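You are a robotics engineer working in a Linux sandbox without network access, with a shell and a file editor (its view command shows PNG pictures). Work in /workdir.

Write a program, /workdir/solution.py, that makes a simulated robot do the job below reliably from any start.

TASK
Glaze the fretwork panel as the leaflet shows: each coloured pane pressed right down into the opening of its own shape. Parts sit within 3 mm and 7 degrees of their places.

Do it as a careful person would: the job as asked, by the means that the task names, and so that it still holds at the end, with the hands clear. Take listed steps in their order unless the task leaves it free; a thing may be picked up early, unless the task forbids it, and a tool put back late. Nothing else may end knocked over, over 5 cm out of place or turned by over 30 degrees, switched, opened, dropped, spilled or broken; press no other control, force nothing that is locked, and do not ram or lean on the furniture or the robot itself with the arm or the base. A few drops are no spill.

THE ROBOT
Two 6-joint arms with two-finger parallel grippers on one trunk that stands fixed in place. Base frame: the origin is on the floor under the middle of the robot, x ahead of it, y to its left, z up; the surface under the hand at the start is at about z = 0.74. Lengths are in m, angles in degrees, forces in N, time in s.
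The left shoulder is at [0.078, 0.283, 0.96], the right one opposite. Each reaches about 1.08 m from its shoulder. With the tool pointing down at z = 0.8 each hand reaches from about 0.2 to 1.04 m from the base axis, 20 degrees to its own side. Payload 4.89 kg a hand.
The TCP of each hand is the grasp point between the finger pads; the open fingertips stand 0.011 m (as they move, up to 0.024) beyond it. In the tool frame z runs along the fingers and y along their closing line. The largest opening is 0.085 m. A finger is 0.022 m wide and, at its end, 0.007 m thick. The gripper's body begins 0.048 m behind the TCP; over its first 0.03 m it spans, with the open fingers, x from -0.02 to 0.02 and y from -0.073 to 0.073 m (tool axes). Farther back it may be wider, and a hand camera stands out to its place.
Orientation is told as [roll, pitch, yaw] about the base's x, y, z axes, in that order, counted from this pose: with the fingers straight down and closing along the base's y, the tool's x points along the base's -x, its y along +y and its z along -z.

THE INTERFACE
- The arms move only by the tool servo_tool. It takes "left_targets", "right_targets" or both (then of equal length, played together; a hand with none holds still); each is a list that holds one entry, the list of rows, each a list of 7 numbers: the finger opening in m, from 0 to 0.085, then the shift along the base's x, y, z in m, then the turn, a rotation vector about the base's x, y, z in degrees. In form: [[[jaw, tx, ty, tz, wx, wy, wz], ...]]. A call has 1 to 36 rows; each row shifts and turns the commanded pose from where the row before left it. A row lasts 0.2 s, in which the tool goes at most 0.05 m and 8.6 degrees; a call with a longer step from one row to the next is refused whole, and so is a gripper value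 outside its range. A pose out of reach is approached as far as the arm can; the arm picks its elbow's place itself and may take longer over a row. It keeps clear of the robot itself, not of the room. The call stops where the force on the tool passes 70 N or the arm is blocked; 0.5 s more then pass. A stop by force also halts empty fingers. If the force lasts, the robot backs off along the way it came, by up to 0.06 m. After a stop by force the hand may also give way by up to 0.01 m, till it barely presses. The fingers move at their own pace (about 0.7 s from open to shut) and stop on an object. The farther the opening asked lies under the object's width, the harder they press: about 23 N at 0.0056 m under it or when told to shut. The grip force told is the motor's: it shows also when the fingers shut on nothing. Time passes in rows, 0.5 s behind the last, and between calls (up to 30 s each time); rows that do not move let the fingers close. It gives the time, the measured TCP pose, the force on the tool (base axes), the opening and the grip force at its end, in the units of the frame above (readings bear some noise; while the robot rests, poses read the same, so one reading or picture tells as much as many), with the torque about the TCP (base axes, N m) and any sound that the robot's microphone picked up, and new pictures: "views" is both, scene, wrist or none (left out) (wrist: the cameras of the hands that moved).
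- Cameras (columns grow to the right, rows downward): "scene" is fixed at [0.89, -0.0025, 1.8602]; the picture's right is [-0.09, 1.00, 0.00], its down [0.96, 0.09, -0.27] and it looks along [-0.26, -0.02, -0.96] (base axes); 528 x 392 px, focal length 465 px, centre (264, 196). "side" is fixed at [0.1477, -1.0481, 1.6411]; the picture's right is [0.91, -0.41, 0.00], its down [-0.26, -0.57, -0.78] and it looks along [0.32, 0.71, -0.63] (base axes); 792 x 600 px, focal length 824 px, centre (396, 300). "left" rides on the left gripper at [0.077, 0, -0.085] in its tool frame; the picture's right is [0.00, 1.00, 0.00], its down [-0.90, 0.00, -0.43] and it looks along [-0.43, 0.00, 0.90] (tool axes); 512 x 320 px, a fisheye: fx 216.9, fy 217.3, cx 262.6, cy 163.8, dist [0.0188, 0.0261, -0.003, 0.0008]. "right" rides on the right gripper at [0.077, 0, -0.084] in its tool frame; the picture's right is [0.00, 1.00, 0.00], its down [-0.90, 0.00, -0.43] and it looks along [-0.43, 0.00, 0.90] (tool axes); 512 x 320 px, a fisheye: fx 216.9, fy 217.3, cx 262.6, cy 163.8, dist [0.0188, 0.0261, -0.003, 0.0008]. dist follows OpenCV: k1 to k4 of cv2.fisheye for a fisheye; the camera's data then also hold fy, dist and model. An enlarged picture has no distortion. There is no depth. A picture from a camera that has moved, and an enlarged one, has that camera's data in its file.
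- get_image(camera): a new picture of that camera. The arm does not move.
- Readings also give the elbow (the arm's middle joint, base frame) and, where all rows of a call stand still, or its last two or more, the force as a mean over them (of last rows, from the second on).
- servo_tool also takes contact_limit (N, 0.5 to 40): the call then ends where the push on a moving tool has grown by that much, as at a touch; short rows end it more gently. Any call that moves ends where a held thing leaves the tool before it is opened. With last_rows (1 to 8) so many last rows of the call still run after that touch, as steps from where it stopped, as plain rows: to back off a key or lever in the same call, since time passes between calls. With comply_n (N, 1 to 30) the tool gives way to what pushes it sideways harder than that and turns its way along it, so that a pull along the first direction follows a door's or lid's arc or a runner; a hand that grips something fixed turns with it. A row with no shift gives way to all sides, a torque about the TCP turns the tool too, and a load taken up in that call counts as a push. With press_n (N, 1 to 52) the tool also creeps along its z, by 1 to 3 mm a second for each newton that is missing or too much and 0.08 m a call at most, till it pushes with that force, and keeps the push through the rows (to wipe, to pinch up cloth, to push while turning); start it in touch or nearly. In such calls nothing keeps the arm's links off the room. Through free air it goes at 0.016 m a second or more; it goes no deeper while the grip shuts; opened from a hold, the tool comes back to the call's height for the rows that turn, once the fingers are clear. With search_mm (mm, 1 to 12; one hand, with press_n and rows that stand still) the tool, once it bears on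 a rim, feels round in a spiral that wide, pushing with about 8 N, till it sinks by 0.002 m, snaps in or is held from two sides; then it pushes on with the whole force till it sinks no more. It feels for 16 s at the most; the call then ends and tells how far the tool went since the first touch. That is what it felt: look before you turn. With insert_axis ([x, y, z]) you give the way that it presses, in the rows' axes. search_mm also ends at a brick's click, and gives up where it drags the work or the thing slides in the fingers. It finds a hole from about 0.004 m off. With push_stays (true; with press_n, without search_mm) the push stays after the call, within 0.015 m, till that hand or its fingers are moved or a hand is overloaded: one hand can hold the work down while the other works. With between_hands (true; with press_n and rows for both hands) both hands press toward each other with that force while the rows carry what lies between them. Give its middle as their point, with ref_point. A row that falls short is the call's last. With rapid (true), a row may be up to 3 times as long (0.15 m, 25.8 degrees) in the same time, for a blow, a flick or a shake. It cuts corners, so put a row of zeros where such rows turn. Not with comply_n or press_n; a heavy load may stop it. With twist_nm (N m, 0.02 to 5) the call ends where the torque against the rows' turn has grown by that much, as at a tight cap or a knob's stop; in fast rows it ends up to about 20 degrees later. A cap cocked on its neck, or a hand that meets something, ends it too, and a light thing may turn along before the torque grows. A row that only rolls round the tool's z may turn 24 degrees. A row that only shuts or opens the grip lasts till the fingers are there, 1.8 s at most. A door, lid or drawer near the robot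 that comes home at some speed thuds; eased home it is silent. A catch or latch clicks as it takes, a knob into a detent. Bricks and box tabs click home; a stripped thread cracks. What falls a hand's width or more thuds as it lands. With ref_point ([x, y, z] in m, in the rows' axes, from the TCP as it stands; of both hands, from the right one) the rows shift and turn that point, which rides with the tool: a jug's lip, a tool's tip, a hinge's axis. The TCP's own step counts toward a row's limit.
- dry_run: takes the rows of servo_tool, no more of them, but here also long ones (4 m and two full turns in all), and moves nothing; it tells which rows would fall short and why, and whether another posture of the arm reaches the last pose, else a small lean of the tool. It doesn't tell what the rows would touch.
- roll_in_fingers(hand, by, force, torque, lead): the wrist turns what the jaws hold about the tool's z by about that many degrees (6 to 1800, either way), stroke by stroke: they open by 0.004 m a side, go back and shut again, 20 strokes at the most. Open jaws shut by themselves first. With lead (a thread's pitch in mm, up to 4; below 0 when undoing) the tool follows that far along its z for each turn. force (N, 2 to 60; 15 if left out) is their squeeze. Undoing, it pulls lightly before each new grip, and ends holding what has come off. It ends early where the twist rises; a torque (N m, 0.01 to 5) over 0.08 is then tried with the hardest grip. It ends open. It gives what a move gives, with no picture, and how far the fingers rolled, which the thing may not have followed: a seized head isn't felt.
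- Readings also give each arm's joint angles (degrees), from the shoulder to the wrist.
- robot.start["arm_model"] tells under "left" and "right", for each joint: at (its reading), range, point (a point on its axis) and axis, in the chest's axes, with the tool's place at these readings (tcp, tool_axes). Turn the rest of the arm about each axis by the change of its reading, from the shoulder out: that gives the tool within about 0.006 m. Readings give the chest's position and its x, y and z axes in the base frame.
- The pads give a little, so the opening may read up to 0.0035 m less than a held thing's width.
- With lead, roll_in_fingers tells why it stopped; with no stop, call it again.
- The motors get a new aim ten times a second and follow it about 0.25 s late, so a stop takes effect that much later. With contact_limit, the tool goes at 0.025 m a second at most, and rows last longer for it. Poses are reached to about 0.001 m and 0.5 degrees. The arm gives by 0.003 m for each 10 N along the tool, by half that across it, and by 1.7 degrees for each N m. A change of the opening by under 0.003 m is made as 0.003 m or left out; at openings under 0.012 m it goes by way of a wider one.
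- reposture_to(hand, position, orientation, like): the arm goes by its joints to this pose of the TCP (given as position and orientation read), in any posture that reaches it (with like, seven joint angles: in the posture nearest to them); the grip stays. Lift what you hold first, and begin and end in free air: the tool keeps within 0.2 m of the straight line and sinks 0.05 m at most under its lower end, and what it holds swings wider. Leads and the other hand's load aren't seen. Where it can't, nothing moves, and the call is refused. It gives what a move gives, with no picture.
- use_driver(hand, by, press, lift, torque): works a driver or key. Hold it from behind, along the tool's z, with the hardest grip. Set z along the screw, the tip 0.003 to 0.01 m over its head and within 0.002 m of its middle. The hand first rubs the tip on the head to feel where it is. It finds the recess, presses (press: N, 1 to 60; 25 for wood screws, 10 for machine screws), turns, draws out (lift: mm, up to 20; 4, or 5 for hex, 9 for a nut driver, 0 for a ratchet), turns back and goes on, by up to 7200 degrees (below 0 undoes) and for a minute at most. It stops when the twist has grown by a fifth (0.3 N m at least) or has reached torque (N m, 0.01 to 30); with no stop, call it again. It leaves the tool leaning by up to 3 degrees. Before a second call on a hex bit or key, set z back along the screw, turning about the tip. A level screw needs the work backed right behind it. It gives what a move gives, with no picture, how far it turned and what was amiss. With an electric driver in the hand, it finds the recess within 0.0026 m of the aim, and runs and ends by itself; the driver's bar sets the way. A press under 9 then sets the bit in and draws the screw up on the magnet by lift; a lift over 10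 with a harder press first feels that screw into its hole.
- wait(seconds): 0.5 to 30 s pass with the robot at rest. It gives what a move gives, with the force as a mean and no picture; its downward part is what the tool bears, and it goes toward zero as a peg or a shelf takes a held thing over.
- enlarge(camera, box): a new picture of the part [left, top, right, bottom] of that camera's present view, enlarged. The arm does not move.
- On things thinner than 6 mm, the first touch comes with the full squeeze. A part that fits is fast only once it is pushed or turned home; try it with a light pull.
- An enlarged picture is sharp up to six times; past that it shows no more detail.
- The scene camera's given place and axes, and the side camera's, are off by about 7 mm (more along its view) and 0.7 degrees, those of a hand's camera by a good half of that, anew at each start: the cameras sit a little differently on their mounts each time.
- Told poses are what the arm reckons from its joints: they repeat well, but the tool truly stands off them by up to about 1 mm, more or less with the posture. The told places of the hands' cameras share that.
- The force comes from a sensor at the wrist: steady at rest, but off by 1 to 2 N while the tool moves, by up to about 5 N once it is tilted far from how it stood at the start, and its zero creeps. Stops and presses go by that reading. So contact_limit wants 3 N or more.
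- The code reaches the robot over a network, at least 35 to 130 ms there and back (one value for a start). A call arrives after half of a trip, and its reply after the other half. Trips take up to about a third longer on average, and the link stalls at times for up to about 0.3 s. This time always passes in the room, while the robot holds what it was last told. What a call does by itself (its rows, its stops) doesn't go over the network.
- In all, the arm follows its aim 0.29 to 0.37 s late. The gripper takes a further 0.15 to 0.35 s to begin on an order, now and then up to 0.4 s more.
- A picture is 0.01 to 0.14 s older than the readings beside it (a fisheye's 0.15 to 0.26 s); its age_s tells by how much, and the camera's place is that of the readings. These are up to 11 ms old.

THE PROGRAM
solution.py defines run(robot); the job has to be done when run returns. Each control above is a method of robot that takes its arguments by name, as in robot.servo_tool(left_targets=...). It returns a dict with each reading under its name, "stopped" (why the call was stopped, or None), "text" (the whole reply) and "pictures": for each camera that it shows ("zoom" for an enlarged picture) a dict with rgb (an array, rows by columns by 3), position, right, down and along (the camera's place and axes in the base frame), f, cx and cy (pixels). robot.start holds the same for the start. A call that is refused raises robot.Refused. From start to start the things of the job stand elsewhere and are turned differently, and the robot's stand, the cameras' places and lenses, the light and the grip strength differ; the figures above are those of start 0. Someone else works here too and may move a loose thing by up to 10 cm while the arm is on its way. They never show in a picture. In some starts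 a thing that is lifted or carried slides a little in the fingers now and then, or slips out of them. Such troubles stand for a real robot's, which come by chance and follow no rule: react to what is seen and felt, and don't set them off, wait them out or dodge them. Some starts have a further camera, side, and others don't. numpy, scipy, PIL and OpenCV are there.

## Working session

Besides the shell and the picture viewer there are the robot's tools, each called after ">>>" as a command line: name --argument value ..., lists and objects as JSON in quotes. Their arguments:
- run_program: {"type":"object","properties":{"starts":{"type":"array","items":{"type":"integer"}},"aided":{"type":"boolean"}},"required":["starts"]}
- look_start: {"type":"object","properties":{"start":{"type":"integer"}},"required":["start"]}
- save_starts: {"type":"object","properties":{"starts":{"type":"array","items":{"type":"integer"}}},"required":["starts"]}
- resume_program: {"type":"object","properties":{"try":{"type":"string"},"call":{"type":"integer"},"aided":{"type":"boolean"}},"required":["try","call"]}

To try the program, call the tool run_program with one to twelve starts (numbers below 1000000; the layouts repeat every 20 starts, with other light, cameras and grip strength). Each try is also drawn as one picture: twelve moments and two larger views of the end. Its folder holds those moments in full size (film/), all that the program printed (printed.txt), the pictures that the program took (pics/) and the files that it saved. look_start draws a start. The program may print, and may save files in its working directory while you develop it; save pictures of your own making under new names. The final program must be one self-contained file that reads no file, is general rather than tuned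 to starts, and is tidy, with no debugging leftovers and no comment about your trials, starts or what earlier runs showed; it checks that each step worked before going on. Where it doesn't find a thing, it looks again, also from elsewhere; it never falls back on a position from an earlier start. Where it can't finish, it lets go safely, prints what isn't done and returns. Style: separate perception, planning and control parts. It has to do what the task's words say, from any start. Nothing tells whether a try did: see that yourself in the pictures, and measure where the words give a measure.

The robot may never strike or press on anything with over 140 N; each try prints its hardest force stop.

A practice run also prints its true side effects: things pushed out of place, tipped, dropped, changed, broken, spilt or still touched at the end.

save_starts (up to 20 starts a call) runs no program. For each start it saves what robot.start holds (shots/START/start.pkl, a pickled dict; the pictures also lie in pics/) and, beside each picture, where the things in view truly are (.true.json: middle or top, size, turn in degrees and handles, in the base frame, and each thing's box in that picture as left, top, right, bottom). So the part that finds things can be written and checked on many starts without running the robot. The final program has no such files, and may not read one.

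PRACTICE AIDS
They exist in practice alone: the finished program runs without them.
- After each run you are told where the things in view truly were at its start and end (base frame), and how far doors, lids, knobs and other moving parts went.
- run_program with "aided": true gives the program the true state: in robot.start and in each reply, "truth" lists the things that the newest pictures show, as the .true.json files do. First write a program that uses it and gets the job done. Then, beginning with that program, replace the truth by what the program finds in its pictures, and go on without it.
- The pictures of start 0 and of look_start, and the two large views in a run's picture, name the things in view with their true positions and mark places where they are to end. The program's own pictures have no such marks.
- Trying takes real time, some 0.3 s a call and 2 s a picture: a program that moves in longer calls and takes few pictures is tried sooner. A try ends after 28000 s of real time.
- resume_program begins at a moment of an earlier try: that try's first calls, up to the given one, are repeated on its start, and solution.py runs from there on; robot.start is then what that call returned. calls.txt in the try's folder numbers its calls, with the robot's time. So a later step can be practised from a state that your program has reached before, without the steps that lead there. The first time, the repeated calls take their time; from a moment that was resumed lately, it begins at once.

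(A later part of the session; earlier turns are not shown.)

```bash
cd /workdir && cat src/20_perception.py
```

```text
# ======================================================================================
# Perception
# ======================================================================================

class View:
    """One picture with its camera; `mount` corrects the camera's told pose."""

    def __init__(self, picture, mount=np.eye(4)):
        axes = np.column_stack([picture["right"], picture["down"], picture["along"]])
        self.told = pose_of(picture["position"])
        self.told[:3, :3] = Rotation.from_matrix(axes).as_matrix()
        self.camera = self.told @ mount
        self.focal = np.array([picture["f"], picture.get("fy", picture["f"])])
        self.centre = np.array([picture["cx"], picture["cy"]]) - 0.5
        self.fisheye = picture["dist"] if picture.get("model") == "fisheye" else None
        self.rgb = white_balanced(picture["rgb"])

    @property
    def place(self):
        return self.camera[:3, 3]

    def project(self, points, camera=None):
        camera = self.camera if camera is None else camera
        local = (points - camera[:3, 3]) @ camera[:3, :3]
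        if self.fisheye is None:
            return self.centre + self.focal * local[..., :2] / np.maximum(local[..., 2:], 1e-6)
        angle = np.arctan2(np.linalg.norm(local[..., :2], axis=-1), local[..., 2])[..., None]
        bent = angle * np.polyval([*self.fisheye[::-1], 1.0], np.minimum(angle, 1.5) ** 2)
        return self.centre + self.focal * bent * unit(local[..., :2])

    def sight(self, pixel):
        """The direction in which a pixel of an enlarged picture looks."""
        return self.camera[:3, :3] @ unit(np.append((pixel - self.centre) / self.focal, 1.0))

    def shows(self, pixels, border=1.0):
        size = np.array(self.rgb.shape[1::-1])
        return ((pixels >= border) & (pixels <= size - 1 - border)).all(-1)

    def downward(self, points):
        """How far below the picture's middle points appear, as an angle."""
        local = (points - self.place) @ self.camera[:3, :3]
        return np.degrees(np.arctan2(local[..., 1], local[..., 2]))

    def shows_clear(self, points, limit=FINGERS_BEGIN):
        """Whether a hand's camera shows points above what the hand itself hides."""
        return self.shows(self.project(points), 4) & (self.downward(points) < limit)

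    def from_above(self, low, high, height, grain):
        """The picture laid on a level plane: (colours, places); rows run along y."""
        x, y = np.meshgrid(np.arange(low[0], high[0], grain), np.arange(low[1], high[1], grain))
        places = at_level(np.dstack([x, y]), height)
        pixels = np.clip(self.project(places), -10, 5000).astype(np.float32)
        return cv2.remap(self.rgb, pixels, None, cv2.INTER_LINEAR), places


def white_balanced(rgb):
    image = np.asarray(rgb, np.float32)
    top, low = image.max(2), image.min(2)
    grey = (top - low < 0.22 * top) & (top > 50) & (top < 245)
    if grey.sum() < 500:
        return image
    cast = np.median(image[grey] / image[grey].mean(1, keepdims=True), 0)
    return image / cast.astype(np.float32)


def hue_and_saturation(rgb):
    red, green, blue = np.moveaxis(rgb, -1, 0)
    a, b = red - (green + blue) / 2, (green - blue) * 0.866
    return np.degrees(np.arctan2(b, a)), np.hypot(a, b) / (rgb.max(-1) + 20)


def likeness(rgb, hue, tolerance):
    """Saturation in the given hue; it falls to zero `tolerance` degrees away."""
    own, saturation = hue_and_saturation(rgb)
    return saturation * np.clip(1 - (wrap(own - hue) / tolerance) ** 2, 0, None)


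def is_hue(hue, colour):
    return np.abs(wrap(hue - HUES[colour])) < (18 if colour == "blue" else 32)


def sample(image, pixels):
    if image.ndim == 3:
        return np.stack([sample(image[..., k], pixels) for k in range(3)], -1)
    return map_coordinates(image, [pixels[..., 1], pixels[..., 0]], order=1, mode="nearest")


# ---- Searching for the panel and the leaflet -----------------------------------------

SEARCH_LOW, SEARCH_HIGH, SEARCH_GRAIN = np.array([0.1, -0.8]), np.array([1.45, 0.8]), 3 * MM


def fret_pattern(yaw):
    """The turned fret as a picture on the search grid: over zero on its bars, under zero off them."""
    half = int(np.linalg.norm(FRET[0]) / SEARCH_GRAIN) + 6

    def filled(polygons):
        mask = np.zeros((2 * half + 1, 2 * half + 1), np.uint8)
        for polygon in polygons:
            corners = apply(pose_of(yaw=yaw), at_level(polygon))[:, :2] / SEARCH_GRAIN + half
            cv2.fillConvexPoly(mask, np.int32(np.round(corners * 16)), 1, shift=4)
        return mask > 0

    bars = filled([FRET]) & ~filled([inset(pane.opening, 1.5 * MM) for pane in PANES])
    rest = filled([inset(FRET, -9 * MM)]) & ~bars
    return np.float32(bars / bars.sum() - rest / rest.sum())


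def find_panel(view, height):
    """Search a picture for the fret's pattern: (score, rough pose)."""
    colours, _ = view.from_above(SEARCH_LOW, SEARCH_HIGH, height, SEARCH_GRAIN)
    purple = np.float32(np.clip(likeness(colours, FRET_HUE, 25) / 0.2, 0, 1))

    def match(yaw):
        pattern = fret_pattern(yaw)
        _, score, _, corner = cv2.minMaxLoc(cv2.matchTemplate(purple, pattern, cv2.TM_CCORR))
        return score, yaw, tuple(SEARCH_LOW + (np.array(corner) + len(pattern) // 2) * SEARCH_GRAIN)

    rough = max(map(match, range(0, 360, 4)))[1]
    score, yaw, place = max(map(match, rough + np.arange(-3, 3.1, 0.5)))
    return score, pose_of((*place, height), yaw=yaw)


def leaflet_marks():
    """Points on the leaflet's lower half and the table before it, and which of them are white."""
    sheet = np.array(list(product(np.arange(3, 124, 6), np.arange(-207, 208, 6)))) * MM
    middle, right, left = (distance_to_polygon(sheet, picture) for picture in LEAFLET_PICTURES)
    dark = np.minimum(middle, right) < 0
    on_sheet = apply(pose_of(pitch=-LEAFLET_SLOPE), at_level(sheet[left > 0]))
    before = at_level(list(product((-3, -9), range(-207, 208, 6)))) * MM
    return np.vstack([on_sheet, before]), np.append(~dark[left > 0], np.zeros(len(before)))


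def find_leaflet(view, panel):
    """Search behind the panel for the leaflet: (score, pose of its lower edge, x to the back)."""
    points, white = leaflet_marks()
    level = view.rgb.min(2)

    def scores(places, yaw, every=1):
        turned = apply(pose_of((0, 0, panel[2, 3] - PANEL_HEIGHT), yaw=yaw), points[::every])
        seen = sample(level, view.project(at_level(places)[:, None] + turned))
        seen, wanted = seen - seen.mean(1, keepdims=True), white[::every] - white[::every].mean()
        return unit(seen) @ unit(wanted)

    def best(places, yaws, every=1):
        table = np.array([scores(places, yaw, every) for yaw in yaws])
        row, column = np.unravel_index(table.argmax(), table.shape)
        return table.max(), places[column], yaws[row]

    places = panel[:2, 3] + list(product(np.arange(0, 0.5, 0.012), np.arange(-0.4, 0.4, 0.012)))
    score, place, yaw = best(places, np.arange(-44, 45, 4), every=7)
    for step in (4 * MM, 2 * MM, 1 * MM):
        steps = np.arange(-3, 4) * step
        score, place, yaw = best(place + list(product(steps, steps)), yaw + 300 * steps)
    return score, pose_of((*place, panel[2, 3] - PANEL_HEIGHT), yaw=yaw)


# ---- Fitting a known outline to the edges in pictures --------------------------------

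@dataclass
class Cue:
    """Edges of a model, across which an image made from a view falls off outwards."""
    view: View
    image: np.ndarray
    edges: Callable         # for a pose: the edge points that are seen, and their normals
    least_fall: float = 0.015
    vet: Callable = None    # a further test of the edges that were found
    slack: float = 0.0      # how far the true edges may lie off the model's


@dataclass
class Fit:
    pose: np.ndarray
    points: np.ndarray      # the model's edge points that the pictures bear out
    share: float            # their share of the edge points within the pictures


def falling_edges(image, pixels, outward, reach):
    """Where the image falls most steeply along each normal: (offset, fall), in pixels."""
    steps = np.arange(-np.ceil(reach) - 3, np.ceil(reach) + 3.1, 0.5)
    line = pixels[:, None] + steps[:, None] * outward[:, None]
    side = outward[:, None, ::-1] * (1, -1)
    profile = sum(sample(image, line + k * side) for k in (-1.5, 0, 1.5)) / 3
    fall = -2 * gaussian_filter1d(profile, 2.0, axis=1, order=1)
    best = fall[:, 5:-5].argmax(1) + 5
    before, peak, after = (fall[np.arange(len(best)), best + k] for k in (-1, 0, 1))
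    between = np.clip(0.5 * (before - after) / np.minimum(before - 2 * peak + after, -1e-9), -1, 1)
    return steps[best] + 0.5 * between, np.where((peak >= before) & (peak >= after), peak, 0.0)


class Edges:
    """The edges of a cue as they are found within `reach` of where a pose puts them."""

    def __init__(self, cue, pose, reach):
        self.view = view = cue.view
        points, normals = cue.edges(pose)
        within = view.shows(view.project(apply(pose, points)), 4)
        self.points, normals = points[within], normals[within]
        if not within.any():
            return
        pixels, along, across = (view.project(apply(pose, self.points + MM * step))
                                 for step in (0, np.cross((0, 0, 1), normals), normals))
        outward = unit((along - pixels)[:, ::-1] * (1, -1))
        self.outward = outward * np.sign((outward * (across - pixels)).sum(1))[:, None]
        self.pixel_size = MM / np.median(np.linalg.norm(along - pixels, axis=1))
        offset, fall = falling_edges(cue.image, pixels, self.outward, reach / self.pixel_size)
        self.found = pixels + offset[:, None] * self.outward
        self.tolerance = max(0.4 * MM, 0.8 * self.pixel_size) + cue.slack
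        self.good = fall > cue.least_fall
        if cue.vet:
            self.good &= cue.vet(pose, self)

    def misses(self, pose):
        moved = self.view.project(apply(pose, self.points))
        return ((moved - self.found) * self.outward).sum(1) * self.pixel_size

    def borne_out(self, pose):
        return self.good & (np.abs(self.misses(pose)) < self.tolerance)


def fit_outline(cues, guess, spread, reach):
    """Move `guess` till the model's edges lie on those of the pictures.

    `spread` is how far each of the six coordinates is expected to be off, and `reach` how
    far an edge is sought at first.
    """
    motion, pose = np.zeros(6), guess
    for reach in np.geomspace(reach, 1 * MM, 2 + int(np.log2(reach / MM))):
        found = [Edges(cue, pose, reach) for cue in cues]
        found = [edges for edges in found if len(edges.points)]
        if sum(len(edges.points) for edges in found) < 30:
            return Fit(guess, np.zeros((0, 3)), 0.0)

        def cost(motion):
            pose = guess @ small_motion(motion * spread)
            miss = np.concatenate([edges.misses(pose)[edges.good] for edges in found]) / (reach / 5)
            capped = np.sign(miss) * np.sqrt(np.log1p(miss ** 2)) * reach / 5
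            return np.concatenate([capped / (0.4 * MM), motion])

        motion = least_squares(cost, motion, max_nfev=15).x
        pose = guess @ small_motion(motion * spread)
    good = np.concatenate([edges.borne_out(pose) for edges in found])
    return Fit(pose, np.vstack([edges.points for edges in found])[good], good.mean())


def spread_of(sideways, up, tilt, turn):
    return np.array([sideways, sideways, up, *np.radians([tilt, tilt, turn])])


def tint(view, colour, hue=None):
    return likeness(view.rgb, hue or HUES[colour], 28 if colour == "blue" else 45)


def glow(view, tinted):
    """An image in which a pane's lit face stands out, also where glare washes its colour out."""
    return (tinted * view.rgb.max(2) + 0.6 * view.rgb.min(2)) / 255


def openings_cue(view, panes, limit):
    """The white floors of the panes' empty openings, in the panel's frame."""
    rims = [edge_points(pane.opening, 1.5 * MM, 2.5 * MM) for pane in panes]
    rim, normals = (at_level(np.vstack(part)) for part in zip(*rims))

    def edges(pose):
        wall_seen = ((apply(inverse(pose), view.place) - rim) * normals).sum(1) < 0
        clear = view.shows_clear(apply(pose, rim), limit)
        return (rim - np.outer(wall_seen, (0, 0, OPENING_DEPTH)))[clear], normals[clear]

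    def vet(pose, edges):
        top, foot = (view.project(apply(pose, at_level(edges.points[:, :2], z)))
                     for z in (0.0, edges.points[:, 2]))
        fret = sample(view.rgb, edges.found + top - foot + 4 * edges.outward)
        floor = sample(view.rgb, edges.found - 4 * edges.outward)
        return (likeness(fret, FRET_HUE, 25) > 0.1) & (hue_and_saturation(floor)[1] < 0.2)

    return Cue(view, view.rgb.min(2), edges, 3.0, vet)


def seated_cue(view, panes, limit):
    """The tops of seated panes of one colour, in the panel's frame."""
    rim = np.vstack([apply(pane.seat, at_level(pane.outline[::3], -PANE_BEVEL)) for pane in panes])
    normals = at_level(np.vstack([pane.normals[::3] for pane in panes]))

    def edges(pose):
        clear = view.shows_clear(apply(pose, rim), limit)
        return rim[clear], normals[clear]

    return Cue(view, glow(view, tint(view, panes[0].colour)), edges, slack=PANE_PLAY)


def fit_panel(view, guess, seated, spread, reach, limit=FINGERS_BEGIN):
    """Fit the panel's pose to its empty openings and the panes that are seated in the others."""
    empty = [pane for pane in PANES if pane not in seated]
    groups = [[pane for pane in seated if pane.colour == colour] for colour in HUES]
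    cues = [seated_cue(view, group, limit) for group in groups if group]
    if empty:
        cues.append(openings_cue(view, empty, limit))
    return fit_outline(cues, guess, spread, reach)


def face_hues(view, pane, pose):
    """The hues at points all over a pane's top, and which of them are of its colour."""
    inner = at_level(np.vstack([0.8 * pane.outline, 0.4 * pane.outline]))
    hue, saturation = hue_and_saturation(sample(view.rgb, view.project(apply(pose, inner))))
    return hue, is_hue(hue, pane.colour) & (saturation > 0.15)


def pane_tint(view, pane, pose):
    """How much each pixel is of the hue that the pane has in this picture."""
    hues, own = face_hues(view, pane, pose)
    off = np.median(wrap(hues[own] - HUES[pane.colour])) if own.sum() > 10 else 0.0
    return tint(view, pane.colour, HUES[pane.colour] + off)


def outline_cue(view, pane, image, whole):
    """A pane's whole outline, or else only that of the face that it turns upwards."""
    def edges(pose):
        eye = apply(inverse(pose), view.place)
        near, far = -PANE_BEVEL, -PANE_HEIGHT
        if eye[2] < -PANE_HEIGHT / 2:
            near, far = PANE_BEVEL - PANE_HEIGHT, 0.0
        side_seen = ((eye[:2] - pane.outline) * pane.normals).sum(1) > 0
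        wanted = slice(None if whole or abs(pose[2, 2]) > 0.5 else 0)
        return at_level(pane.outline, np.where(whole & side_seen, far, near))[wanted], at_level(pane.normals)[wanted]

    return Cue(view, image, edges)


def pane_cues(view, pane):
    image = tint(view, pane.colour)
    return [outline_cue(view, pane, image, True), outline_cue(view, pane, glow(view, image), False)]


def fit_pane(view, pane, guess, spread, reach, on_table=False):
    """Fit a pane's pose to its whole outline."""
    image = pane_tint(view, pane, guess)
    if on_table:    # where glare washes the colour out, the pane is brighter than the table
        image = image + 0.6 * view.rgb.min(2) / 255
    return fit_outline([outline_cue(view, pane, image, True)], guess, spread, reach)


def fit_face(view, pane, guess, spread, reach):
    """Fit a pane's pose to its upper face; on the panel its sides mirror what is round them."""
    image = glow(view, pane_tint(view, pane, guess))
    return fit_outline([outline_cue(view, pane, image, False)], guess, spread, reach)


def fit_lying_pane(view, pane, guess, flat):
    """Fit a loose pane from close by; one that doesn't lie flat is known better from all round."""
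    if flat:
        return fit_pane(view, pane, guess, spread_of(4 * MM, 0.3 * MM, 0.1, 4), 6 * MM, on_table=True)
    return fit_outline(pane_cues(view, pane), guess, spread_of(1.5 * MM, 1.5 * MM, 1, 1), 4 * MM)


def fit_held_pane(view, pane, guess, hand, tips):
    """Fit a held pane, which may have slid along the pads or swung round their closing line."""
    steady = fit_pane(view, pane, guess, spread_of(3 * MM, 0.4 * MM, 0.2, 3), 5 * MM)
    loose = spread_of(5 * MM, 5 * MM, 8, 4)
    slid = fit_pane(view, pane, steady.pose, loose, 4 * MM)
    if slid.share < 0.75:
        pivot = hand @ pose_of((0, 0, 5 * MM - tips))
        for x, z, pitch in product((-8 * MM, 0, 8 * MM), (0, -6 * MM), (-24, -12, 0, 12, 24)):
            start = pivot @ pose_of((x, 0, z), pitch=pitch) @ inverse(pivot) @ guess
            slid = max(slid, fit_pane(view, pane, start, loose, 7 * MM), key=lambda fit: fit.share)
    change = inverse(steady.pose) @ slid.pose
    has_slid = abs(change[2, 3]) > 2.5 * MM or tilt_of(change) > 4 or slid.share > steady.share + 0.15
    return slid if has_slid and slid.share > steady.share else steady


def is_seated(view, pane, seat):
    fit = fit_face(view, pane, seat, spread_of(2 * MM, 0.3 * MM, 0.1, 3), 4 * MM)
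    coloured = face_hues(view, pane, seat)[1].mean() > 0.3
    return coloured and fit.share > 0.5 and is_near(fit.pose, seat, 3.5 * MM, 5)


def calibrate(sightings):
    """From (view, panel fit) pairs of one hand: (camera mount, panel pose, error in pixels)."""
    start = sightings[0][1].pose
    start = pose_of(start[:3, 3], yaw=yaw_of(start))
    spread = np.concatenate([spread_of(5 * MM, 5 * MM, 0.5, 0.5), spread_of(0.02, 0.01, 0.1, 3)])
    marks = [fit.points[np.linspace(0, len(fit.points) - 1, 24).astype(int)] for _, fit in sightings]

    def unpack(x):
        return small_motion((x * spread)[:6]), start @ small_motion((x * spread)[6:])

    def misses(x):
        mount, panel = unpack(x)
        return np.concatenate([
            view.project(apply(panel, points), view.told @ mount)
            - view.project(apply(fit.pose, points))
            for (view, fit), points in zip(sightings, marks)]).ravel()

    x = least_squares(lambda x: np.concatenate([misses(x), x]), np.zeros(12)).x
    return *unpack(x), np.sqrt(np.mean(misses(x) ** 2))


# ---- Telling the panes apart ---------------------------------------------------------

@dataclass
class Blob:
    """A coloured patch of a pane's size, and the pane whose outline it is nearest to."""
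    pane: Pane
    pose: np.ndarray
    misfit: float
    whole: bool


def match_outline(extent, panes):
    """The pane, place and turn that best give a convex outline's extent in all directions."""
    turns = (np.arange(360)[None, :] - np.arange(360)[:, None]) % 360
    matches = []
    for pane in panes:
        rest = extent - pane.extent[turns]
        place = rest @ COMPASS / 180
        rest = rest - place @ COMPASS.T
        misfit = np.sqrt(rest.var(1) + 0.25 * rest.mean(1) ** 2)
        yaw = misfit.argmin()
        matches.append((misfit[yaw], pane, place[yaw], yaw))
    return min(matches, key=lambda match: match[0])


def find_panes(view, middle, radius, top, grain, limit=FINGERS_BEGIN):
    """All pane-like patches near `middle`, taking them to lie flat with their tops at `top`."""
    low = np.asarray(middle[:2]) - radius
    colours, places = view.from_above(low, low + 2 * radius, top - PANE_BEVEL, grain)
    seen = view.shows_clear(places, limit)
    if seen.sum() < 500:
        return []
    colours = cv2.GaussianBlur(colours, (0, 0), 0.7)
    brightness = colours.max(2)
    table = np.percentile(brightness[seen], 45)
    hue, saturation = hue_and_saturation(colours)
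    glare = seen & (brightness > table + 0.4 * (255 - table)) & (saturation < 0.3)
    rim = cv2.dilate(np.uint8(np.pad(~seen[1:-1, 1:-1], 1, constant_values=True)), None) > 0
    shrink = (view.place[2] - top + PANE_BEVEL) / (view.place[2] - top + PANE_HEIGHT)
    blobs = []
    for colour in HUES:
        tinted = seen & is_hue(hue, colour) & (saturation > 0.06)
        coloured = tinted & (saturation > 0.2)
        for mask in (coloured, coloured | glare):
            count, labels, stats, _ = cv2.connectedComponentsWithStats(np.uint8(mask), connectivity=4)
            for label in range(1, count):
                if not 300 < stats[label, cv2.CC_STAT_AREA] * (grain / MM) ** 2 < 9000:
                    continue
                patch = labels == label
                if tinted[patch].mean() < 0.1:
                    continue
                hull = cv2.convexHull(cv2.findNonZero(np.uint8(patch)))[:, 0] * grain + low
                extent = (hull @ COMPASS.T).max(0) + 0.2 * grain
                # On the side towards the camera the outline is that of the pane's foot.
                foot = (extent - (1 - shrink) * (COMPASS @ view.place[:2])) / shrink
                misfit, pane, place, yaw = match_outline(
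                    np.minimum(extent, foot), [pane for pane in PANES if pane.colour == colour])
                blobs.append(Blob(pane, pose_of((*place, top), yaw=yaw), misfit, not rim[patch].any()))
    kept = []
    for blob in sorted(blobs, key=lambda blob: (not blob.whole, blob.misfit)):
        if all(difference(blob.pose, other.pose)[0] > 20 * MM for other in kept):
            kept.append(blob)
    return kept


# ---- Finding a pane that has fallen, however it lies -----------------------------------

def colour_mask(view, colour):
    hue, saturation = hue_and_saturation(cv2.GaussianBlur(view.rgb, (0, 0), 1.0))
    return np.uint8(is_hue(hue, colour) & (saturation > 0.16))


def stray_patches(view, colour, known):
    """Patches of a colour that the `known` panes don't account for: (those pixels, all of the patch)."""
    mask = colour_mask(view, colour)
    count, labels = cv2.connectedComponents(mask)
    for pane, pose in known.items():
        if pane.colour == colour:
            outline = np.clip(view.project(pane.body(pose, 3 * MM)), -5000, 5000)
            cv2.fillConvexPoly(mask, cv2.convexHull(np.int32(outline)), 0)
    stray = labels * cv2.morphologyEx(mask, cv2.MORPH_OPEN, np.ones((5, 5)))
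    return [tuple(np.argwhere(image == label)[:, ::-1] for image in (stray, labels))
            for label in np.unique(stray) if label]


def stray_places(view, colour, known, height):
    """Where the stray patches of a colour lie, if at that height; the largest first."""
    finds = []
    for patch, _ in stray_patches(view, colour, known):
        sight = view.sight(patch.mean(0))
        distance = (height - view.place[2]) / sight[2]
        finds.append((len(patch) * (distance / view.focal[0]) ** 2, view.place + distance * sight))
    return [place for area, place in sorted(finds, key=lambda find: -find[0]) if area > 60 * MM ** 2]


class Silhouette:
    """What one picture tells of a stray pane's outline."""

    def __init__(self, view, colour, patch, whole, place):
        self.view, self.sights = view, [view.sight(pixels.mean(0)) for pixels in (patch, whole)]
        self.pixel_size = np.linalg.norm(place - view.place) / view.focal[0]
        hull = cv2.convexHull(np.int32(patch))[:, 0]
        self.extent = (hull @ COMPASS[::24].T).max(0)
        own = cv2.fillConvexPoly(colour_mask(view, colour), hull, 1)
        self.outside = cv2.distanceTransform(1 - own, cv2.DIST_L2, 3)
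        smooth = np.uint8(np.clip(cv2.GaussianBlur(view.rgb, (0, 0), 1.5), 0, 255))
        self.off_edge = cv2.distanceTransform(255 - cv2.Canny(smooth, 12, 30), cv2.DIST_L2, 3)

    def misfit(self, bodies):
        """How far each body juts out of its colour, leaves the patch bare, or misses the edges."""
        pixels = self.view.project(bodies)
        last = np.array(self.outside.shape[::-1]) - 1
        columns, rows = np.moveaxis(np.int32(np.clip(pixels, 0, last)), -1, 0)
        bare = np.maximum(0, self.extent - (pixels @ COMPASS[::24].T).max(1))
        top, foot = np.hsplit(self.off_edge[rows, columns], 2)

        def cost(misses):
            return np.log1p((misses * self.pixel_size / (2 * MM)) ** 2).mean(1)

        return cost(self.outside[rows, columns]) + cost(bare) + np.minimum(cost(top), cost(foot)) / 2


def meeting_point(rays):
    across = [np.eye(3) - np.outer(way, way) for _, way in rays]
    return np.linalg.lstsq(sum(across), sum(a @ start for a, (start, _) in zip(across, rays)), rcond=None)[0]


def likely_poses(silhouettes, pane, table):
    """Poses that give the silhouettes well, found by trial and selection."""
    # Where it lies on a pane of its own colour, its middle may be anywhere between these.
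    ends = [meeting_point([(one.view.place, one.sights[k]) for one in silhouettes]) for k in (0, 1)]
    to_top = pose_of((0, 0, PANE_HEIGHT / 2))
    chance = np.random.default_rng(0)

    def misfit(poses):
        bodies = pane.body(poses @ to_top)
        sunk = np.maximum(0, table - bodies[..., 2].min(1) - 2 * MM) / (2 * MM)
        return sum(one.misfit(bodies) for one in silhouettes) + sunk

    # Face up, on edge and face down are tried apart, as their silhouettes are much alike.
    for tilt, scatter, wanted in ((0, 15, 3), (90, 20, 5), (180, 15, 3)):
        angles = chance.uniform(0, 360, (4000, 3))
        angles[:, 1] = chance.normal(tilt, scatter, 4000)
        turns = Rotation.from_euler("zyz", angles, degrees=True).as_rotvec()
        poses = small_motion(np.hstack([chance.normal(np.linspace(*ends, 4000), 5 * MM), turns]))
        poses = poses[np.argsort(misfit(poses))]
        for kept, scale in zip(np.geomspace(200, 30, 16).astype(int), np.geomspace(1, 0.1, 16)):
            steps = chance.normal(size=(kept * 12, 6)) * scale * spread_of(4 * MM, 4 * MM, 7, 7)
            steps[::12] = 0
            trials = poses[:kept, None] @ small_motion(steps).reshape(kept, 12, 4, 4)
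            costs = misfit(trials.reshape(-1, 4, 4)).reshape(kept, 12)
            poses = trials[np.arange(kept), costs.argmin(1)][np.argsort(costs.min(1))]
        distinct = []
        for pose in poses:
            if not any(is_near(pose, other, 5 * MM, 12) for other in distinct):
                distinct.append(pose)
        yield from (pose @ to_top for pose in distinct[:wanted])


def fit_stray(views, pane, place, known, table):
    """Fit the pose of a pane that lies near `place` to pictures from several sides."""
    silhouettes = []
    for view in views:
        middle = view.project(place)
        patches = stray_patches(view, pane.colour, known)
        if patches:
            patch = max(patches, key=lambda patch: np.exp(-np.linalg.norm(patch[0] - middle, axis=1) / 60).sum())
            silhouettes.append(Silhouette(view, pane.colour, *patch, place))
    if len(silhouettes) < 2:
        return Fit(pose_of(place), np.zeros((0, 3)), 0.0)
    pairs = [pane_cues(view, pane) for view in views]

    def refined(pose):
        fit = fit_outline(sum(pairs, []), pose, spread_of(3 * MM, 3 * MM, 5, 5), 4 * MM)
        # Each camera pose is a little off in its own way, so each picture judges by itself.
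        shares = [fit_outline(pair, fit.pose, spread_of(MM, MM, 0.2, 0.2), 1.9 * MM).share for pair in pairs]
        return Fit(fit.pose, fit.points, np.mean(shares))

    fits = map(refined, likely_poses(silhouettes, pane, table))
    return max(fits, key=lambda fit: fit.share + 0.025 * fit.pose[2, 2])    # in doubt, face up
```

```bash
cd /workdir && cat src/30_planning.py
```

```text
# ======================================================================================
# Planning
# ======================================================================================

GRIP_DEPTH = 10 * MM          # how far the fingertips reach down a pane's side
SHALLOW_DEPTH = 5.8 * MM
CARRY_CLEARANCE = 18 * MM     # under a carried pane, over all that stands on the table
LOOK_HEIGHT = 55 * MM         # back from a grasp, for the last look at the pane
RELEASE = 2.5 * MM            # how far each finger opens between seated panes
MAKESHIFT = 10.0              # the cost of a grip that isn't good enough to seat a pane with


@dataclass
class Scene:
    """What is known of the work place."""
    panel: np.ndarray
    leaflet: np.ndarray = None
    loose: dict = field(default_factory=dict)         # pane: where it was last seen
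    lost: dict = field(default_factory=dict)          # pane: the place round which to seek it
    seated: list = field(default_factory=list)
    on_table: list = field(default_factory=list)      # places where things were seen to stand

    @property
    def table(self):
        return self.panel[2, 3] - PANEL_HEIGHT

    @property
    def lying_top(self):
        return self.table + PANE_HEIGHT

    @property
    def seated_top(self):
        return self.panel[2, 3] + SEATED_TOP

    @property
    def peak(self):
        tops = [pane.body(pose)[:, 2].max() for pane, pose in self.loose.items()]
        return max([self.seated_top, *tops])

    @property
    def known(self):
        return {**self.loose, **{pane: self.seat(pane) for pane in self.seated}}

    def seat(self, pane):
        return self.panel @ pane.seat

    def lose(self, pane, last_pose):
        self.loose.pop(pane, None)
        self.lost[pane] = last_pose[:3, 3]

    def find(self, pane, pose):
        """The search for a pane has ended; without a pose, in vain."""
        self.lost.pop(pane, None)
        if pose is not None:
            self.loose[pane] = pose

    def set_in(self, pane):
        self.lost.pop(pane, None)
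        self.seated.append(pane)

    def without(self, pane):
        return replace(self, loose={other: pose for other, pose in self.loose.items() if other is not pane})

    def lies_flat(self, pose):
        return tilt_of(pose) < 4 and abs(pose[2, 3] - self.lying_top) < 3.5 * MM

    def flat(self, pose):
        return pose_of((*pose[:2, 3], self.lying_top), yaw=yaw_of(pose))

    def aloft(self, pane, pose):
        """A pane's pose, moved to the height at which it is carried."""
        return raised(pose, self.peak + CARRY_CLEARANCE - pane.body(pose)[:, 2].min())

    def from_panel(self, points):
        beyond = np.abs(apply(inverse(self.panel), points)[..., :2]) - PANEL.max(0)
        return np.linalg.norm(np.maximum(beyond, 0), axis=-1) + np.minimum(beyond.max(-1), 0)

    def from_leaflet(self, points):
        """How far points are from the leaflet, its stand, and the wall it may stand against."""
        slope = np.radians(LEAFLET_SLOPE)
        height, depth = LEAFLET_LENGTH * np.sin(slope), LEAFLET_LENGTH * np.cos(slope)
        if self.leaflet is None:
            return points[..., 2] - self.table - height
        x, y, z = np.moveaxis(apply(inverse(self.leaflet), points), -1, 0)
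        outside = np.stack([z * np.cos(slope) - x * np.sin(slope), np.abs(y) - LEAFLET_WIDTH / 2, z - height])
        beyond = np.linalg.norm(np.maximum(outside[:2], 0), axis=0)
        return np.minimum(np.maximum(outside.max(0), np.where(beyond > 0, beyond, -1)), depth - x)

    def in_sight(self, place, eye):
        """Whether what is seen at a place isn't just a picture on the leaflet."""
        return self.from_leaflet(np.linspace(place, eye, 30)).min() > 0

    def room(self, points):
        """How far points are, seen from above, from what stands as high as they are."""
        flat = points.reshape(-1, 3)
        room = np.where(flat[:, 2] < self.panel[2, 3] + 1 * MM, self.from_panel(flat), np.inf)
        for pane, pose in self.known.items():
            near = ((np.linalg.norm(flat[:, :2] - pose[:2, 3], axis=1) < 0.15)
                    & (flat[:, 2] < pane.body(pose)[:, 2].max() + 1 * MM))
            room[near] = np.minimum(room[near], pane.distance(pose, flat[near, :2]))
        return room.reshape(points.shape[:-1])

    def headroom(self, points):
        """Roughly how far points are from the table and all that lies on it."""
        def from_block(aside, top):
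            return np.hypot(np.maximum(aside, 0), np.maximum(points[..., 2] - top, 0))

        room = np.minimum(points[..., 2] - self.table, from_block(self.from_panel(points), self.seated_top))
        for pane, pose in self.loose.items():
            aside = np.hypot(points[..., 0] - pose[0, 3], points[..., 1] - pose[1, 3]) - pane.extent.max()
            room = np.minimum(room, from_block(aside, pane.body(pose)[:, 2].max()))
        return room

    def safe_area(self):
        """A polygon within which there is surely table: round the things seen standing on it."""
        known = np.float32([*self.on_table, *apply(self.panel, at_level(PANEL))[:, :2]])
        return cv2.convexHull(known)[:, 0].astype(float)

    def free_spots(self):
        """Places on the table with room for a pane and the fingers round it."""
        area = self.safe_area()
        axes = (np.arange(low, high, 0.03) for low, high in zip(area.min(0), area.max(0)))
        spots = np.array(list(product(*axes)))
        spots = at_level(spots[distance_to_polygon(spots, area) < 0], self.table)
        return spots[(self.room(spots) > 0.06) & (self.from_leaflet(spots) > 0.08)]


class Arm:
    """What one arm can reach without touching anything."""

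    def __init__(self, start, side):
        model = start["arm_model"][side]
        points, across = np.array(model["point"]), np.array(model["axis"][1])
        upper, fore = (link - (link @ across) * across for link in np.diff(points[2:5], axis=0))
        self.side, self.sign = side, 1 if side == "left" else -1
        self.shoulder = points[0] + start["chest position"]
        self.offset = (points[6] - points[0]) @ across
        self.span = np.linalg.norm(upper) + np.linalg.norm(fore)
        self.wrist_link = abs((points[6] - points[5]) @ model["axis"][5])
        self.tool_length = abs((model["tcp"] - points[5]) @ model["axis"][6])
        self.most_twist = min(np.abs(model["range"][6])) - 8
        self.rest = pose_of((0.42, 0.55 * self.sign, 1.08), yaw=20 * self.sign)

    def heading(self, places):
        x, y, _ = np.moveaxis(places - self.shoulder, -1, 0)
        return np.arctan2(y, x) - np.arcsin(np.clip(self.offset / np.hypot(x, y), -1, 1))

    def posture(self, poses):
        """For hand poses: (where the forearm ends, the wrist's twist)."""
        up = poses[..., :3, 2]
        wrist = poses[..., :3, 3] + self.tool_length * up
        heading = self.heading(wrist)
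        across = np.stack([-np.sin(heading), np.cos(heading), 0 * heading], -1)
        outward = unit(np.cross(across, up))
        twist = np.arctan2((poses[..., :3, 1] * outward).sum(-1), (poses[..., :3, 0] * outward).sum(-1))
        return wrist - self.wrist_link * outward - self.offset * across, np.degrees(twist)

    def strain(self, scene, poses, gap):
        """How awkward hand poses are: zero at ease, infinite where they can't be taken."""
        centres, radii = hand_spheres(gap)
        centres = apply(poses, centres)
        leaflet = (scene.from_leaflet(centres) - radii).min(-1)
        headroom = (scene.headroom(centres[..., FINGER_SPHERES:, :]) - radii[FINGER_SPHERES:]).min(-1)
        forearm, twist = self.posture(poses)
        slack = self.span - np.linalg.norm(forearm - self.shoulder, axis=-1)
        crossing = -self.sign * poses[..., 1, 3]
        possible = ((slack > 8 * MM) & (np.abs(twist) < self.most_twist) & (leaflet > 6 * MM)
                    & (headroom > 6 * MM) & (forearm[..., 2] > scene.table + 0.13) & (crossing < 0.3)
                    & (poses[..., 2, 2] > 0.35))
        strain = (np.maximum(0, 1 - slack / 0.04) + np.maximum(0, 1 - leaflet / 0.03)
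                  + np.maximum(0, 1 - headroom / 0.02) + 0.5 * (twist / 180) ** 2
                  + np.maximum(0, crossing - 0.1) / 0.2)
        return np.where(possible, strain, np.inf)

    def allows(self, scene, poses, gap):
        return np.isfinite(self.strain(scene, np.asarray(poses), gap)).all()

    def line(self, start, end, step=0.04):
        """Poses from `start` to `end`, one for each row, turning the way that the wrist can."""
        def parts(pose):
            swing = unit(np.cross((0, 0, 1), pose[:3, 2])) * np.radians(tilt_of(pose))
            yaw = yaw_of(small_motion((0, 0, 0, *-swing)) @ pose)
            heading = np.degrees(self.heading(pose[:3, 3] + self.tool_length * pose[:3, 2]))
            yaw = heading + wrap(yaw - heading)
            return np.array([*pose[:3, 3], yaw, *swing @ pose_of(yaw=yaw)[:3, :3]])

        first, change = parts(start), parts(end) - parts(start)
        turn = abs(change[3]) + np.degrees(np.linalg.norm(change[4:]))
        count = int(max(np.linalg.norm(change[:3]) / step, turn / 8)) + 1
        stages = first + np.outer(np.arange(1, count + 1) / count, change)
        return [pose_of(stage[:3], yaw=stage[3]) @ small_motion((0, 0, 0, *stage[4:])) for stage in stages]

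    def route(self, scene, start, end, gap):
        """Poses that lead to `end`, over the panes; where need be, by a way nearer to the robot."""
        ends = [at_height(pose, max(pose[2, 3], scene.peak + 0.035)) for pose in (start, end)]
        farthest = max(start[0, 3], end[0, 3])
        for limit in [farthest, *np.arange(farthest - 0.03, 0.4, -0.03)]:
            stops = [shifted(pose, (min(0, limit - pose[0, 3]), 0, 0)) for pose in ends]
            poses = [start]
            for stop in (ends[0], *stops, ends[1], end):
                if not np.allclose(stop, poses[-1]):
                    poses += self.line(poses[-1], stop)
            # The first rows may lead out of a tight place.
            if len(poses) < 3 or self.allows(scene, poses[2:], gap):
                return poses[1:] or [end]
        return None

    def viewpoint(self, scene, target, distance, turn=0.0, more_lean=0.0):
        """A pose for the empty hand from which its camera shows `target` clear of the fingers."""
        def leaning(lean):
            heading = np.degrees(self.heading(target))
            pose = pose_of(pitch=-lean, yaw=heading) @ pose_of(yaw=turn)
            return shifted(pose, target - apply(pose, CAMERA + distance * line_of_sight(8.0)))

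        for lean in range(0, 50, 6):
            if self.allows(scene, [leaning(lean), leaning(lean + more_lean)], WIDEST):
                return leaning(lean + more_lean)
        return None


# ---- Grips ---------------------------------------------------------------------------

@dataclass(eq=False)
class Grip:
    hand: np.ndarray      # the hand's pose in the pane's frame
    width: float
    cost: float

    def fingers(self, opening):
        """Points round the ends of the fingers, in the pane's frame; each is `opening` off it."""
        inner = self.width / 2 + opening
        points = [(x * half, y * (inner + out), height - tip_length(2 * inner))
                  for half, out, heights in ((PAD_WIDTH / 2, 0.0, (0, 10 * MM)),
                                             (PAD_WIDTH / 2, PAD_THICKNESS, (0, 10 * MM)),
                                             (FINGER_WIDTH / 2, FINGER_THICKNESS, (6 * MM, 16 * MM, 28 * MM)))
                  for x, y, height in product((-1, -0.5, 0, 0.5, 1), (-1, 1), heights)]
        return apply(self.hand, points)


def pinches(pane):
    """The firm ways to pinch a pane: (closing direction, place along the pads, cost)."""
    normals, following = edge_normals(pane.core), np.roll(pane.core, -1, 0)
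    for i, normal in enumerate(normals):
        along = np.array([normal[1], -normal[0]])
        low, high = sorted([pane.core[i] @ along, following[i] @ along])
        corner = pane.core[(pane.core @ normal).argmin()] @ along
        margin = min(corner - low, high - corner)
        if margin > 1 * MM:
            yield normal, np.clip(0, corner - 4 * MM, corner + 4 * MM), max(0, 1 - margin / (6 * MM))
        for j in range(i):
            wedge = np.degrees(np.arccos(np.clip(-normal @ normals[j], -1, 1)))
            closing = unit(normal - normals[j])
            along = np.array([closing[1], -closing[0]])
            spans = np.sort([[pane.core[k] @ along, following[k] @ along] for k in (i, j)])
            low, high = spans[:, 0].max() + 6 * MM, spans[:, 1].min() - 6 * MM
            if wedge < 26 and low < high:
                yield closing, np.clip(0, low, high), wedge / 10 + MAKESHIFT * (wedge > 12)


def side_grips(pane):
    """Grips on a pane's sides from over its top, the hand leaning round the closing line."""
    for closing, place, cost in pinches(pane):
        along = np.array([closing[1], -closing[0]])
        across = pane.outline[np.abs(pane.outline @ along - place) <= PAD_WIDTH / 2] @ closing
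        width, middle = np.ptp(across), place * along + (across.max() + across.min()) / 2 * closing
        if width > WIDEST - 8 * MM:
            continue
        for flip, lean in product((0, 180), (0, 12, 22, 32, 45, 60, 75, 90, -12, -22, -32, -45, -60, -75)):
            slant = np.sin(np.radians(lean))
            depths = {max(SHALLOW_DEPTH, GRIP_DEPTH - 0.35 * PAD_WIDTH * abs(slant)): abs(lean) > 32}
            depths.setdefault(SHALLOW_DEPTH, True)
            for depth, makeshift in depths.items():
                hand = (pose_of((*middle, -depth), yaw=np.degrees(np.arctan2(along[1], along[0])) + flip)
                        @ pose_of((-8 * MM * slant, 0, 0), pitch=lean) @ pose_of((0, 0, tip_length(width))))
                yield Grip(hand, width, cost + abs(place) / 0.015 + max(lean / 20, -lean / 10) * (not makeshift)
                           + MAKESHIFT * makeshift)


def face_grips(pane):
    """Grips on a pane's top and foot, from all round it."""
    for bearing, flip in product(range(0, 360, 20), (0, 180)):
        tips = COMPASS[bearing] * max(0.0, pane.extent[bearing] - 20 * MM)
        hand = (pose_of((*tips, -PANE_HEIGHT / 2), pitch=90, yaw=bearing)
                @ pose_of((0, 0, tip_length(PANE_HEIGHT)), yaw=90 + flip))
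        yield Grip(hand, PANE_HEIGHT, MAKESHIFT + 2)


@cache
def grips_of(pane):
    above = list(side_grips(pane))
    # From below, the same places on the sides are pinched with the hand mirrored.
    mirror = pose_of((0, 0, -PANE_HEIGHT)) @ np.diag([1.0, 1.0, -1.0, 1.0])
    below = [Grip(mirror @ grip.hand @ np.diag([1.0, -1.0, 1.0, 1.0]), grip.width, grip.cost + MAKESHIFT)
             for grip in above]
    return [*above, *below, *face_grips(pane)]


def holding_strain(scene, arm, grips, poses):
    """For a pane's poses and each grip, the arm's strain there, a little back and a little higher."""
    hands = poses[..., None, :, :] @ np.array([grip.hand for grip in grips])
    stages = hands, backed(hands, LOOK_HEIGHT), pose_of((0, 0, LOOK_HEIGHT)) @ hands
    gap = max(grip.width for grip in grips) + 5 * MM
    return np.max([arm.strain(scene, stage, gap) for stage in stages], 0)


def finger_room(scene, grips, pose, opening):
    """For each grip on a pane at `pose`, how clear the opened fingers stay of other things."""
    points = apply(pose, [grip.fingers(opening) for grip in grips])
    return np.where(points[..., 2].min(1) < scene.table + 2 * MM, -1.0, scene.room(points).min(1))


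def holds(scene, arms, grips, pose, opening, least, ample):
    """The cost of each (arm, grip) that leaves the fingers at least the `least` room."""
    grips = [grip for grip in grips if (pose @ grip.hand)[2, 2] > 0.35]
    if not grips:
        return {}
    room = finger_room(scene, grips, pose, opening)
    cramping = np.where(room < least, np.inf, 2 * np.maximum(0, (ample - room) / (ample - least)))
    return {(arm, grip): grip.cost + cost for arm in arms
            for grip, cost in zip(grips, cramping + holding_strain(scene, arm, grips, pose))
            if np.isfinite(cost)}


def seating_holds(scene, arms, pane):
    grips = [grip for grip in grips_of(pane) if grip.cost < MAKESHIFT]
    return holds(scene, arms, grips, scene.seat(pane), RELEASE, -1.5 * MM, 1.5 * MM)


def can_seat(scene, arm, pane, grip):
    """Whether a pane can still be set in with the grip that the hand turns out to have on it."""
    return bool(holds(scene, [arm], [grip], raised(scene.seat(pane), 2.5 * MM), RELEASE, -4 * MM, 0.0))


# ---- Moving a pane -------------------------------------------------------------------

@dataclass
class Transfer:
    pane: Pane
    arm: Arm
    grip: Grip
    jaw: float                  # the opening with which the fingers go round the pane
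    stopover: np.ndarray        # where it is put down for another grip; None: into its opening


def postures(pane, tilts):
    """Poses of a pane on a table at the origin, tipped over each of its edges by the tilts.

    Those are left out from which it wouldn't come to rest at the nearest right angle.
    """
    following = np.roll(pane.core, -1, 0)
    for tilt in tilts:
        for a, b, normal in zip(pane.core, following, edge_normals(pane.core)):
            balance = np.degrees(np.arctan2(a @ normal + PANE_CORNER, PANE_HEIGHT / 2))
            stands = min(a @ unit(a - b), b @ unit(b - a)) > 3 * MM and tilt < 175 - balance
            if tilt in (0, 180) or tilt < balance - 8 or (tilt >= 90 and stands):
                pose = pose_of(pitch=tilt) @ pose_of(yaw=-np.degrees(np.arctan2(normal[1], normal[0])))
                body = pane.body(pose)
                yield shifted(pose, -np.array([*body[:, :2].mean(0), body[:, 2].min()]))
            if tilt in (0, 180):
                break


def least_costs(scene, costs, poses):
    """For a pane's poses, each hold's cost with the strain of holding it there: (holds, costs)."""
    keys, columns = [], []
    for arm in {arm: None for arm, _ in costs}:
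        grips = [grip for other, grip in costs if other is arm]
        keys += [(arm, grip) for grip in grips]
        columns.append(holding_strain(scene, arm, grips, poses) + [costs[arm, grip] for grip in grips])
    return keys, np.concatenate(columns, -1)


def stopovers(scene, pane, pose, taking, seating):
    """Ways to put a pane down on the table, the best first: (hold, stopover).

    Face up is best; else it is let fall face up, else stood on edge, else only moved into the open.
    """
    spots = scene.free_spots()
    handy = (pose[:2, 3] + scene.seat(pane)[:2, 3]) / 2 - (0.25, 0)
    away = np.linalg.norm(spots[:, :2] - handy, axis=1)
    turns = np.array([pose_of(yaw=yaw) for yaw in range(0, 360, 20)])
    for tilts in ([0], [25, 45], [90, 102], [180]):
        if tilts[0] > 1.5 * tilt_of(pose):
            return
        choices = []
        for posture in postures(pane, tilts):
            # Where the fingers meet the table first, the pane is let go just over it.
            lowest = {grip: apply(posture, grip.fingers(5 * MM))[:, 2].min() for _, grip in taking}
            fitting = {(arm, grip): cost + MAKESHIFT * (lowest[grip] < 2 * MM)
                       for (arm, grip), cost in taking.items()
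                       if lowest[grip] > -5 * MM and (posture @ grip.hand)[2, 2] > 0.35}
            if fitting:
                choices.append((posture, fitting))
        level = tilts == [0]
        order = np.argsort(away if level else away - 3 * np.minimum(scene.room(spots), 0.14))
        for spot in spots[order[:40]]:
            options = []
            for posture, fitting in choices:
                goals = pose_of(spot) @ turns @ posture
                keys, costs = least_costs(scene, fitting, goals)
                if level and np.isfinite(costs).any():
                    costs += least_costs(scene, seating, goals)[1].min(1, keepdims=True)
                options += [(costs[k].min() + difference(pose, goal)[1] / 180, keys[costs[k].argmin()], goal)
                            for k, goal in enumerate(goals) if np.isfinite(costs[k].min())]
            yield from (option[1:] for option in sorted(options, key=lambda option: option[0])[:8])


def plan_transfer(scene, arms, pane, failed, to_opening=True):
    """The best way to take a pane to its opening, or else to a place from where that is easier."""
    pose, others = scene.loose[pane], scene.without(pane)
    taking = holds(others, arms, grips_of(pane), pose, 3 * MM, 0.5 * MM, 8 * MM)
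    taking = {key: cost + 1.5 * max(0, failed.count(key[1]) - 1) for key, cost in taking.items()}
    seating = seating_holds(others, arms, pane)
    if not taking or not seating:
        return None
    direct = sorted(taking.keys() & seating.keys(), key=lambda key: taking[key] + seating[key] - key[1].cost)
    ways = [(key, None) for key in direct[:12] if to_opening and scene.lies_flat(pose)]
    for (arm, grip), stopover in chain(ways, stopovers(others, pane, pose, taking, seating)):
        goal = scene.seat(pane) if stopover is None else stopover
        if arm.route(others, *(others.aloft(pane, end) @ grip.hand for end in (pose, goal)), grip.width):
            opening = 3 * MM + np.clip(finger_room(others, [grip], pose, 3 * MM)[0] / 2, 0, 5 * MM)
            return Transfer(pane, arm, grip, min(WIDEST, grip.width + 2 * opening), stopover)
    return None


def plan_making_room(scene, arms, pane, failed):
    """A transfer of the nearest loose pane that can be moved out of this one's way."""
    distances = {other: difference(pose, scene.loose[pane])[0] for other, pose in scene.without(pane).loose.items()}
    transfers = (plan_transfer(scene, arms, other, failed, to_opening=False)
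                 for other in sorted(distances, key=distances.get) if distances[other] < 0.09)
    return next(filter(None, transfers), None)


@dataclass
class Drag:
    pane: Pane
    arm: Arm
    hand: np.ndarray            # the hand's pose with the shut fingertips on the pane's top
    shift: np.ndarray


def plan_drag(scene, arms, pane):
    """For a flat pane that no grip fits round: a way to slide it to where there is more room."""
    pose, others = scene.loose[pane], scene.without(pane)
    if not scene.lies_flat(pose):
        return None
    ways = at_level(COMPASS[::15]) @ scene.panel[:3, :3].T
    shifts = ways[:, None] * np.arange(0, 0.25, 0.01)[:, None]
    rims = apply(pose, at_level(pane.outline[::4], -PANE_HEIGHT / 2)) + shifts[:, :, None]
    room = np.minimum(others.room(rims), others.from_leaflet(rims)).min(-1)
    outside = distance_to_polygon((pose[:3, 3] + shifts).reshape(-1, 3)[:, :2], scene.safe_area())
    clear = (room > min(0, room[0, 0]) - 1 * MM) & (outside.reshape(room.shape) < 0.06)
    gain = np.minimum(room, 0.025) - room[0, 0] - 0.03 * np.linalg.norm(shifts, axis=-1)
    gain = np.where(np.logical_and.accumulate(clear, axis=1), gain, 0.0)
    hands = np.array([backed(pose_of(pose[:3, 3], pitch=lean, yaw=yaw), tip_length(0.0))
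                      for lean in range(-45, 46, 15) for yaw in range(0, 360, 30)])
    for best in np.argsort(-gain, axis=None)[:60]:
        if gain.flat[best] < 3 * MM:
            break
        shift = shifts.reshape(-1, 3)[best]
        stages = np.array([pose_of(share * shift + (0, 0, rise)) @ hands
                           for share in (0, 0.5, 1) for rise in (0, LOOK_HEIGHT)])
        costs = np.array([arm.strain(others, stages, 0.0).max(0) - 5 * hands[:, 2, 2] for arm in arms])
        arm, hand = np.unravel_index(costs.argmin(), costs.shape)
        if np.isfinite(costs.min()):
            return Drag(pane, arms[arm], hands[hand], shift)
    return None


def plan_next_move(scene, arms, pane, failed):
    return (plan_transfer(scene, arms, pane, failed) or plan_drag(scene, arms, pane)
            or plan_making_room(scene, arms, pane, failed))


def plan_panel_view(scene, arm, pane, over, gap):
    """A pose like `over` in which the camera shows, past the held pane, its opening or one near it."""
    options = []
    for other, rise, angle in product(PANES, (0.0, 0.03, 0.07), (2.0, 9.0)):
        camera, sight = apply(raised(over, rise), CAMERA), over[:3, :3] @ line_of_sight(angle)
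        seen = camera + sight * (scene.panel[2, 3] - camera[2]) / sight[2]
        shift = scene.seat(other)[:2, 3] - seen[:2]
        cost = (np.linalg.norm(shift) + 2 * rise + 0.003 * angle + 0.05 * (other in scene.seated)
                + 0.5 * difference(other.seat, pane.seat)[0])
        options.append((cost, shifted(over, (*shift, rise))))
    options.sort(key=lambda option: option[0])
    return next((pose for _, pose in options if arm.allows(scene, pose, gap)), over)


def survey_spots(scene, near):
    """Where to look for panes: those nearest to `near` first, the table's far parts last."""
    def ring(offsets):
        spots = [scene.panel[:2, 3] + offset for offset in offsets]
        return sorted(spots, key=lambda spot: np.linalg.norm(spot - near[:2]))

    spots = [*ring(product((-0.22, 0.07), (-0.36, 0.36))), *ring([(-0.3, 0.0)]),
             *ring([*product((-0.22, 0.07), (-0.62, 0.62)), *product((-0.45, 0.25), (-0.36, 0.36))])]
    return [np.array([*spot, scene.lying_top]) for spot in spots if spot[0] > 0.3]
```

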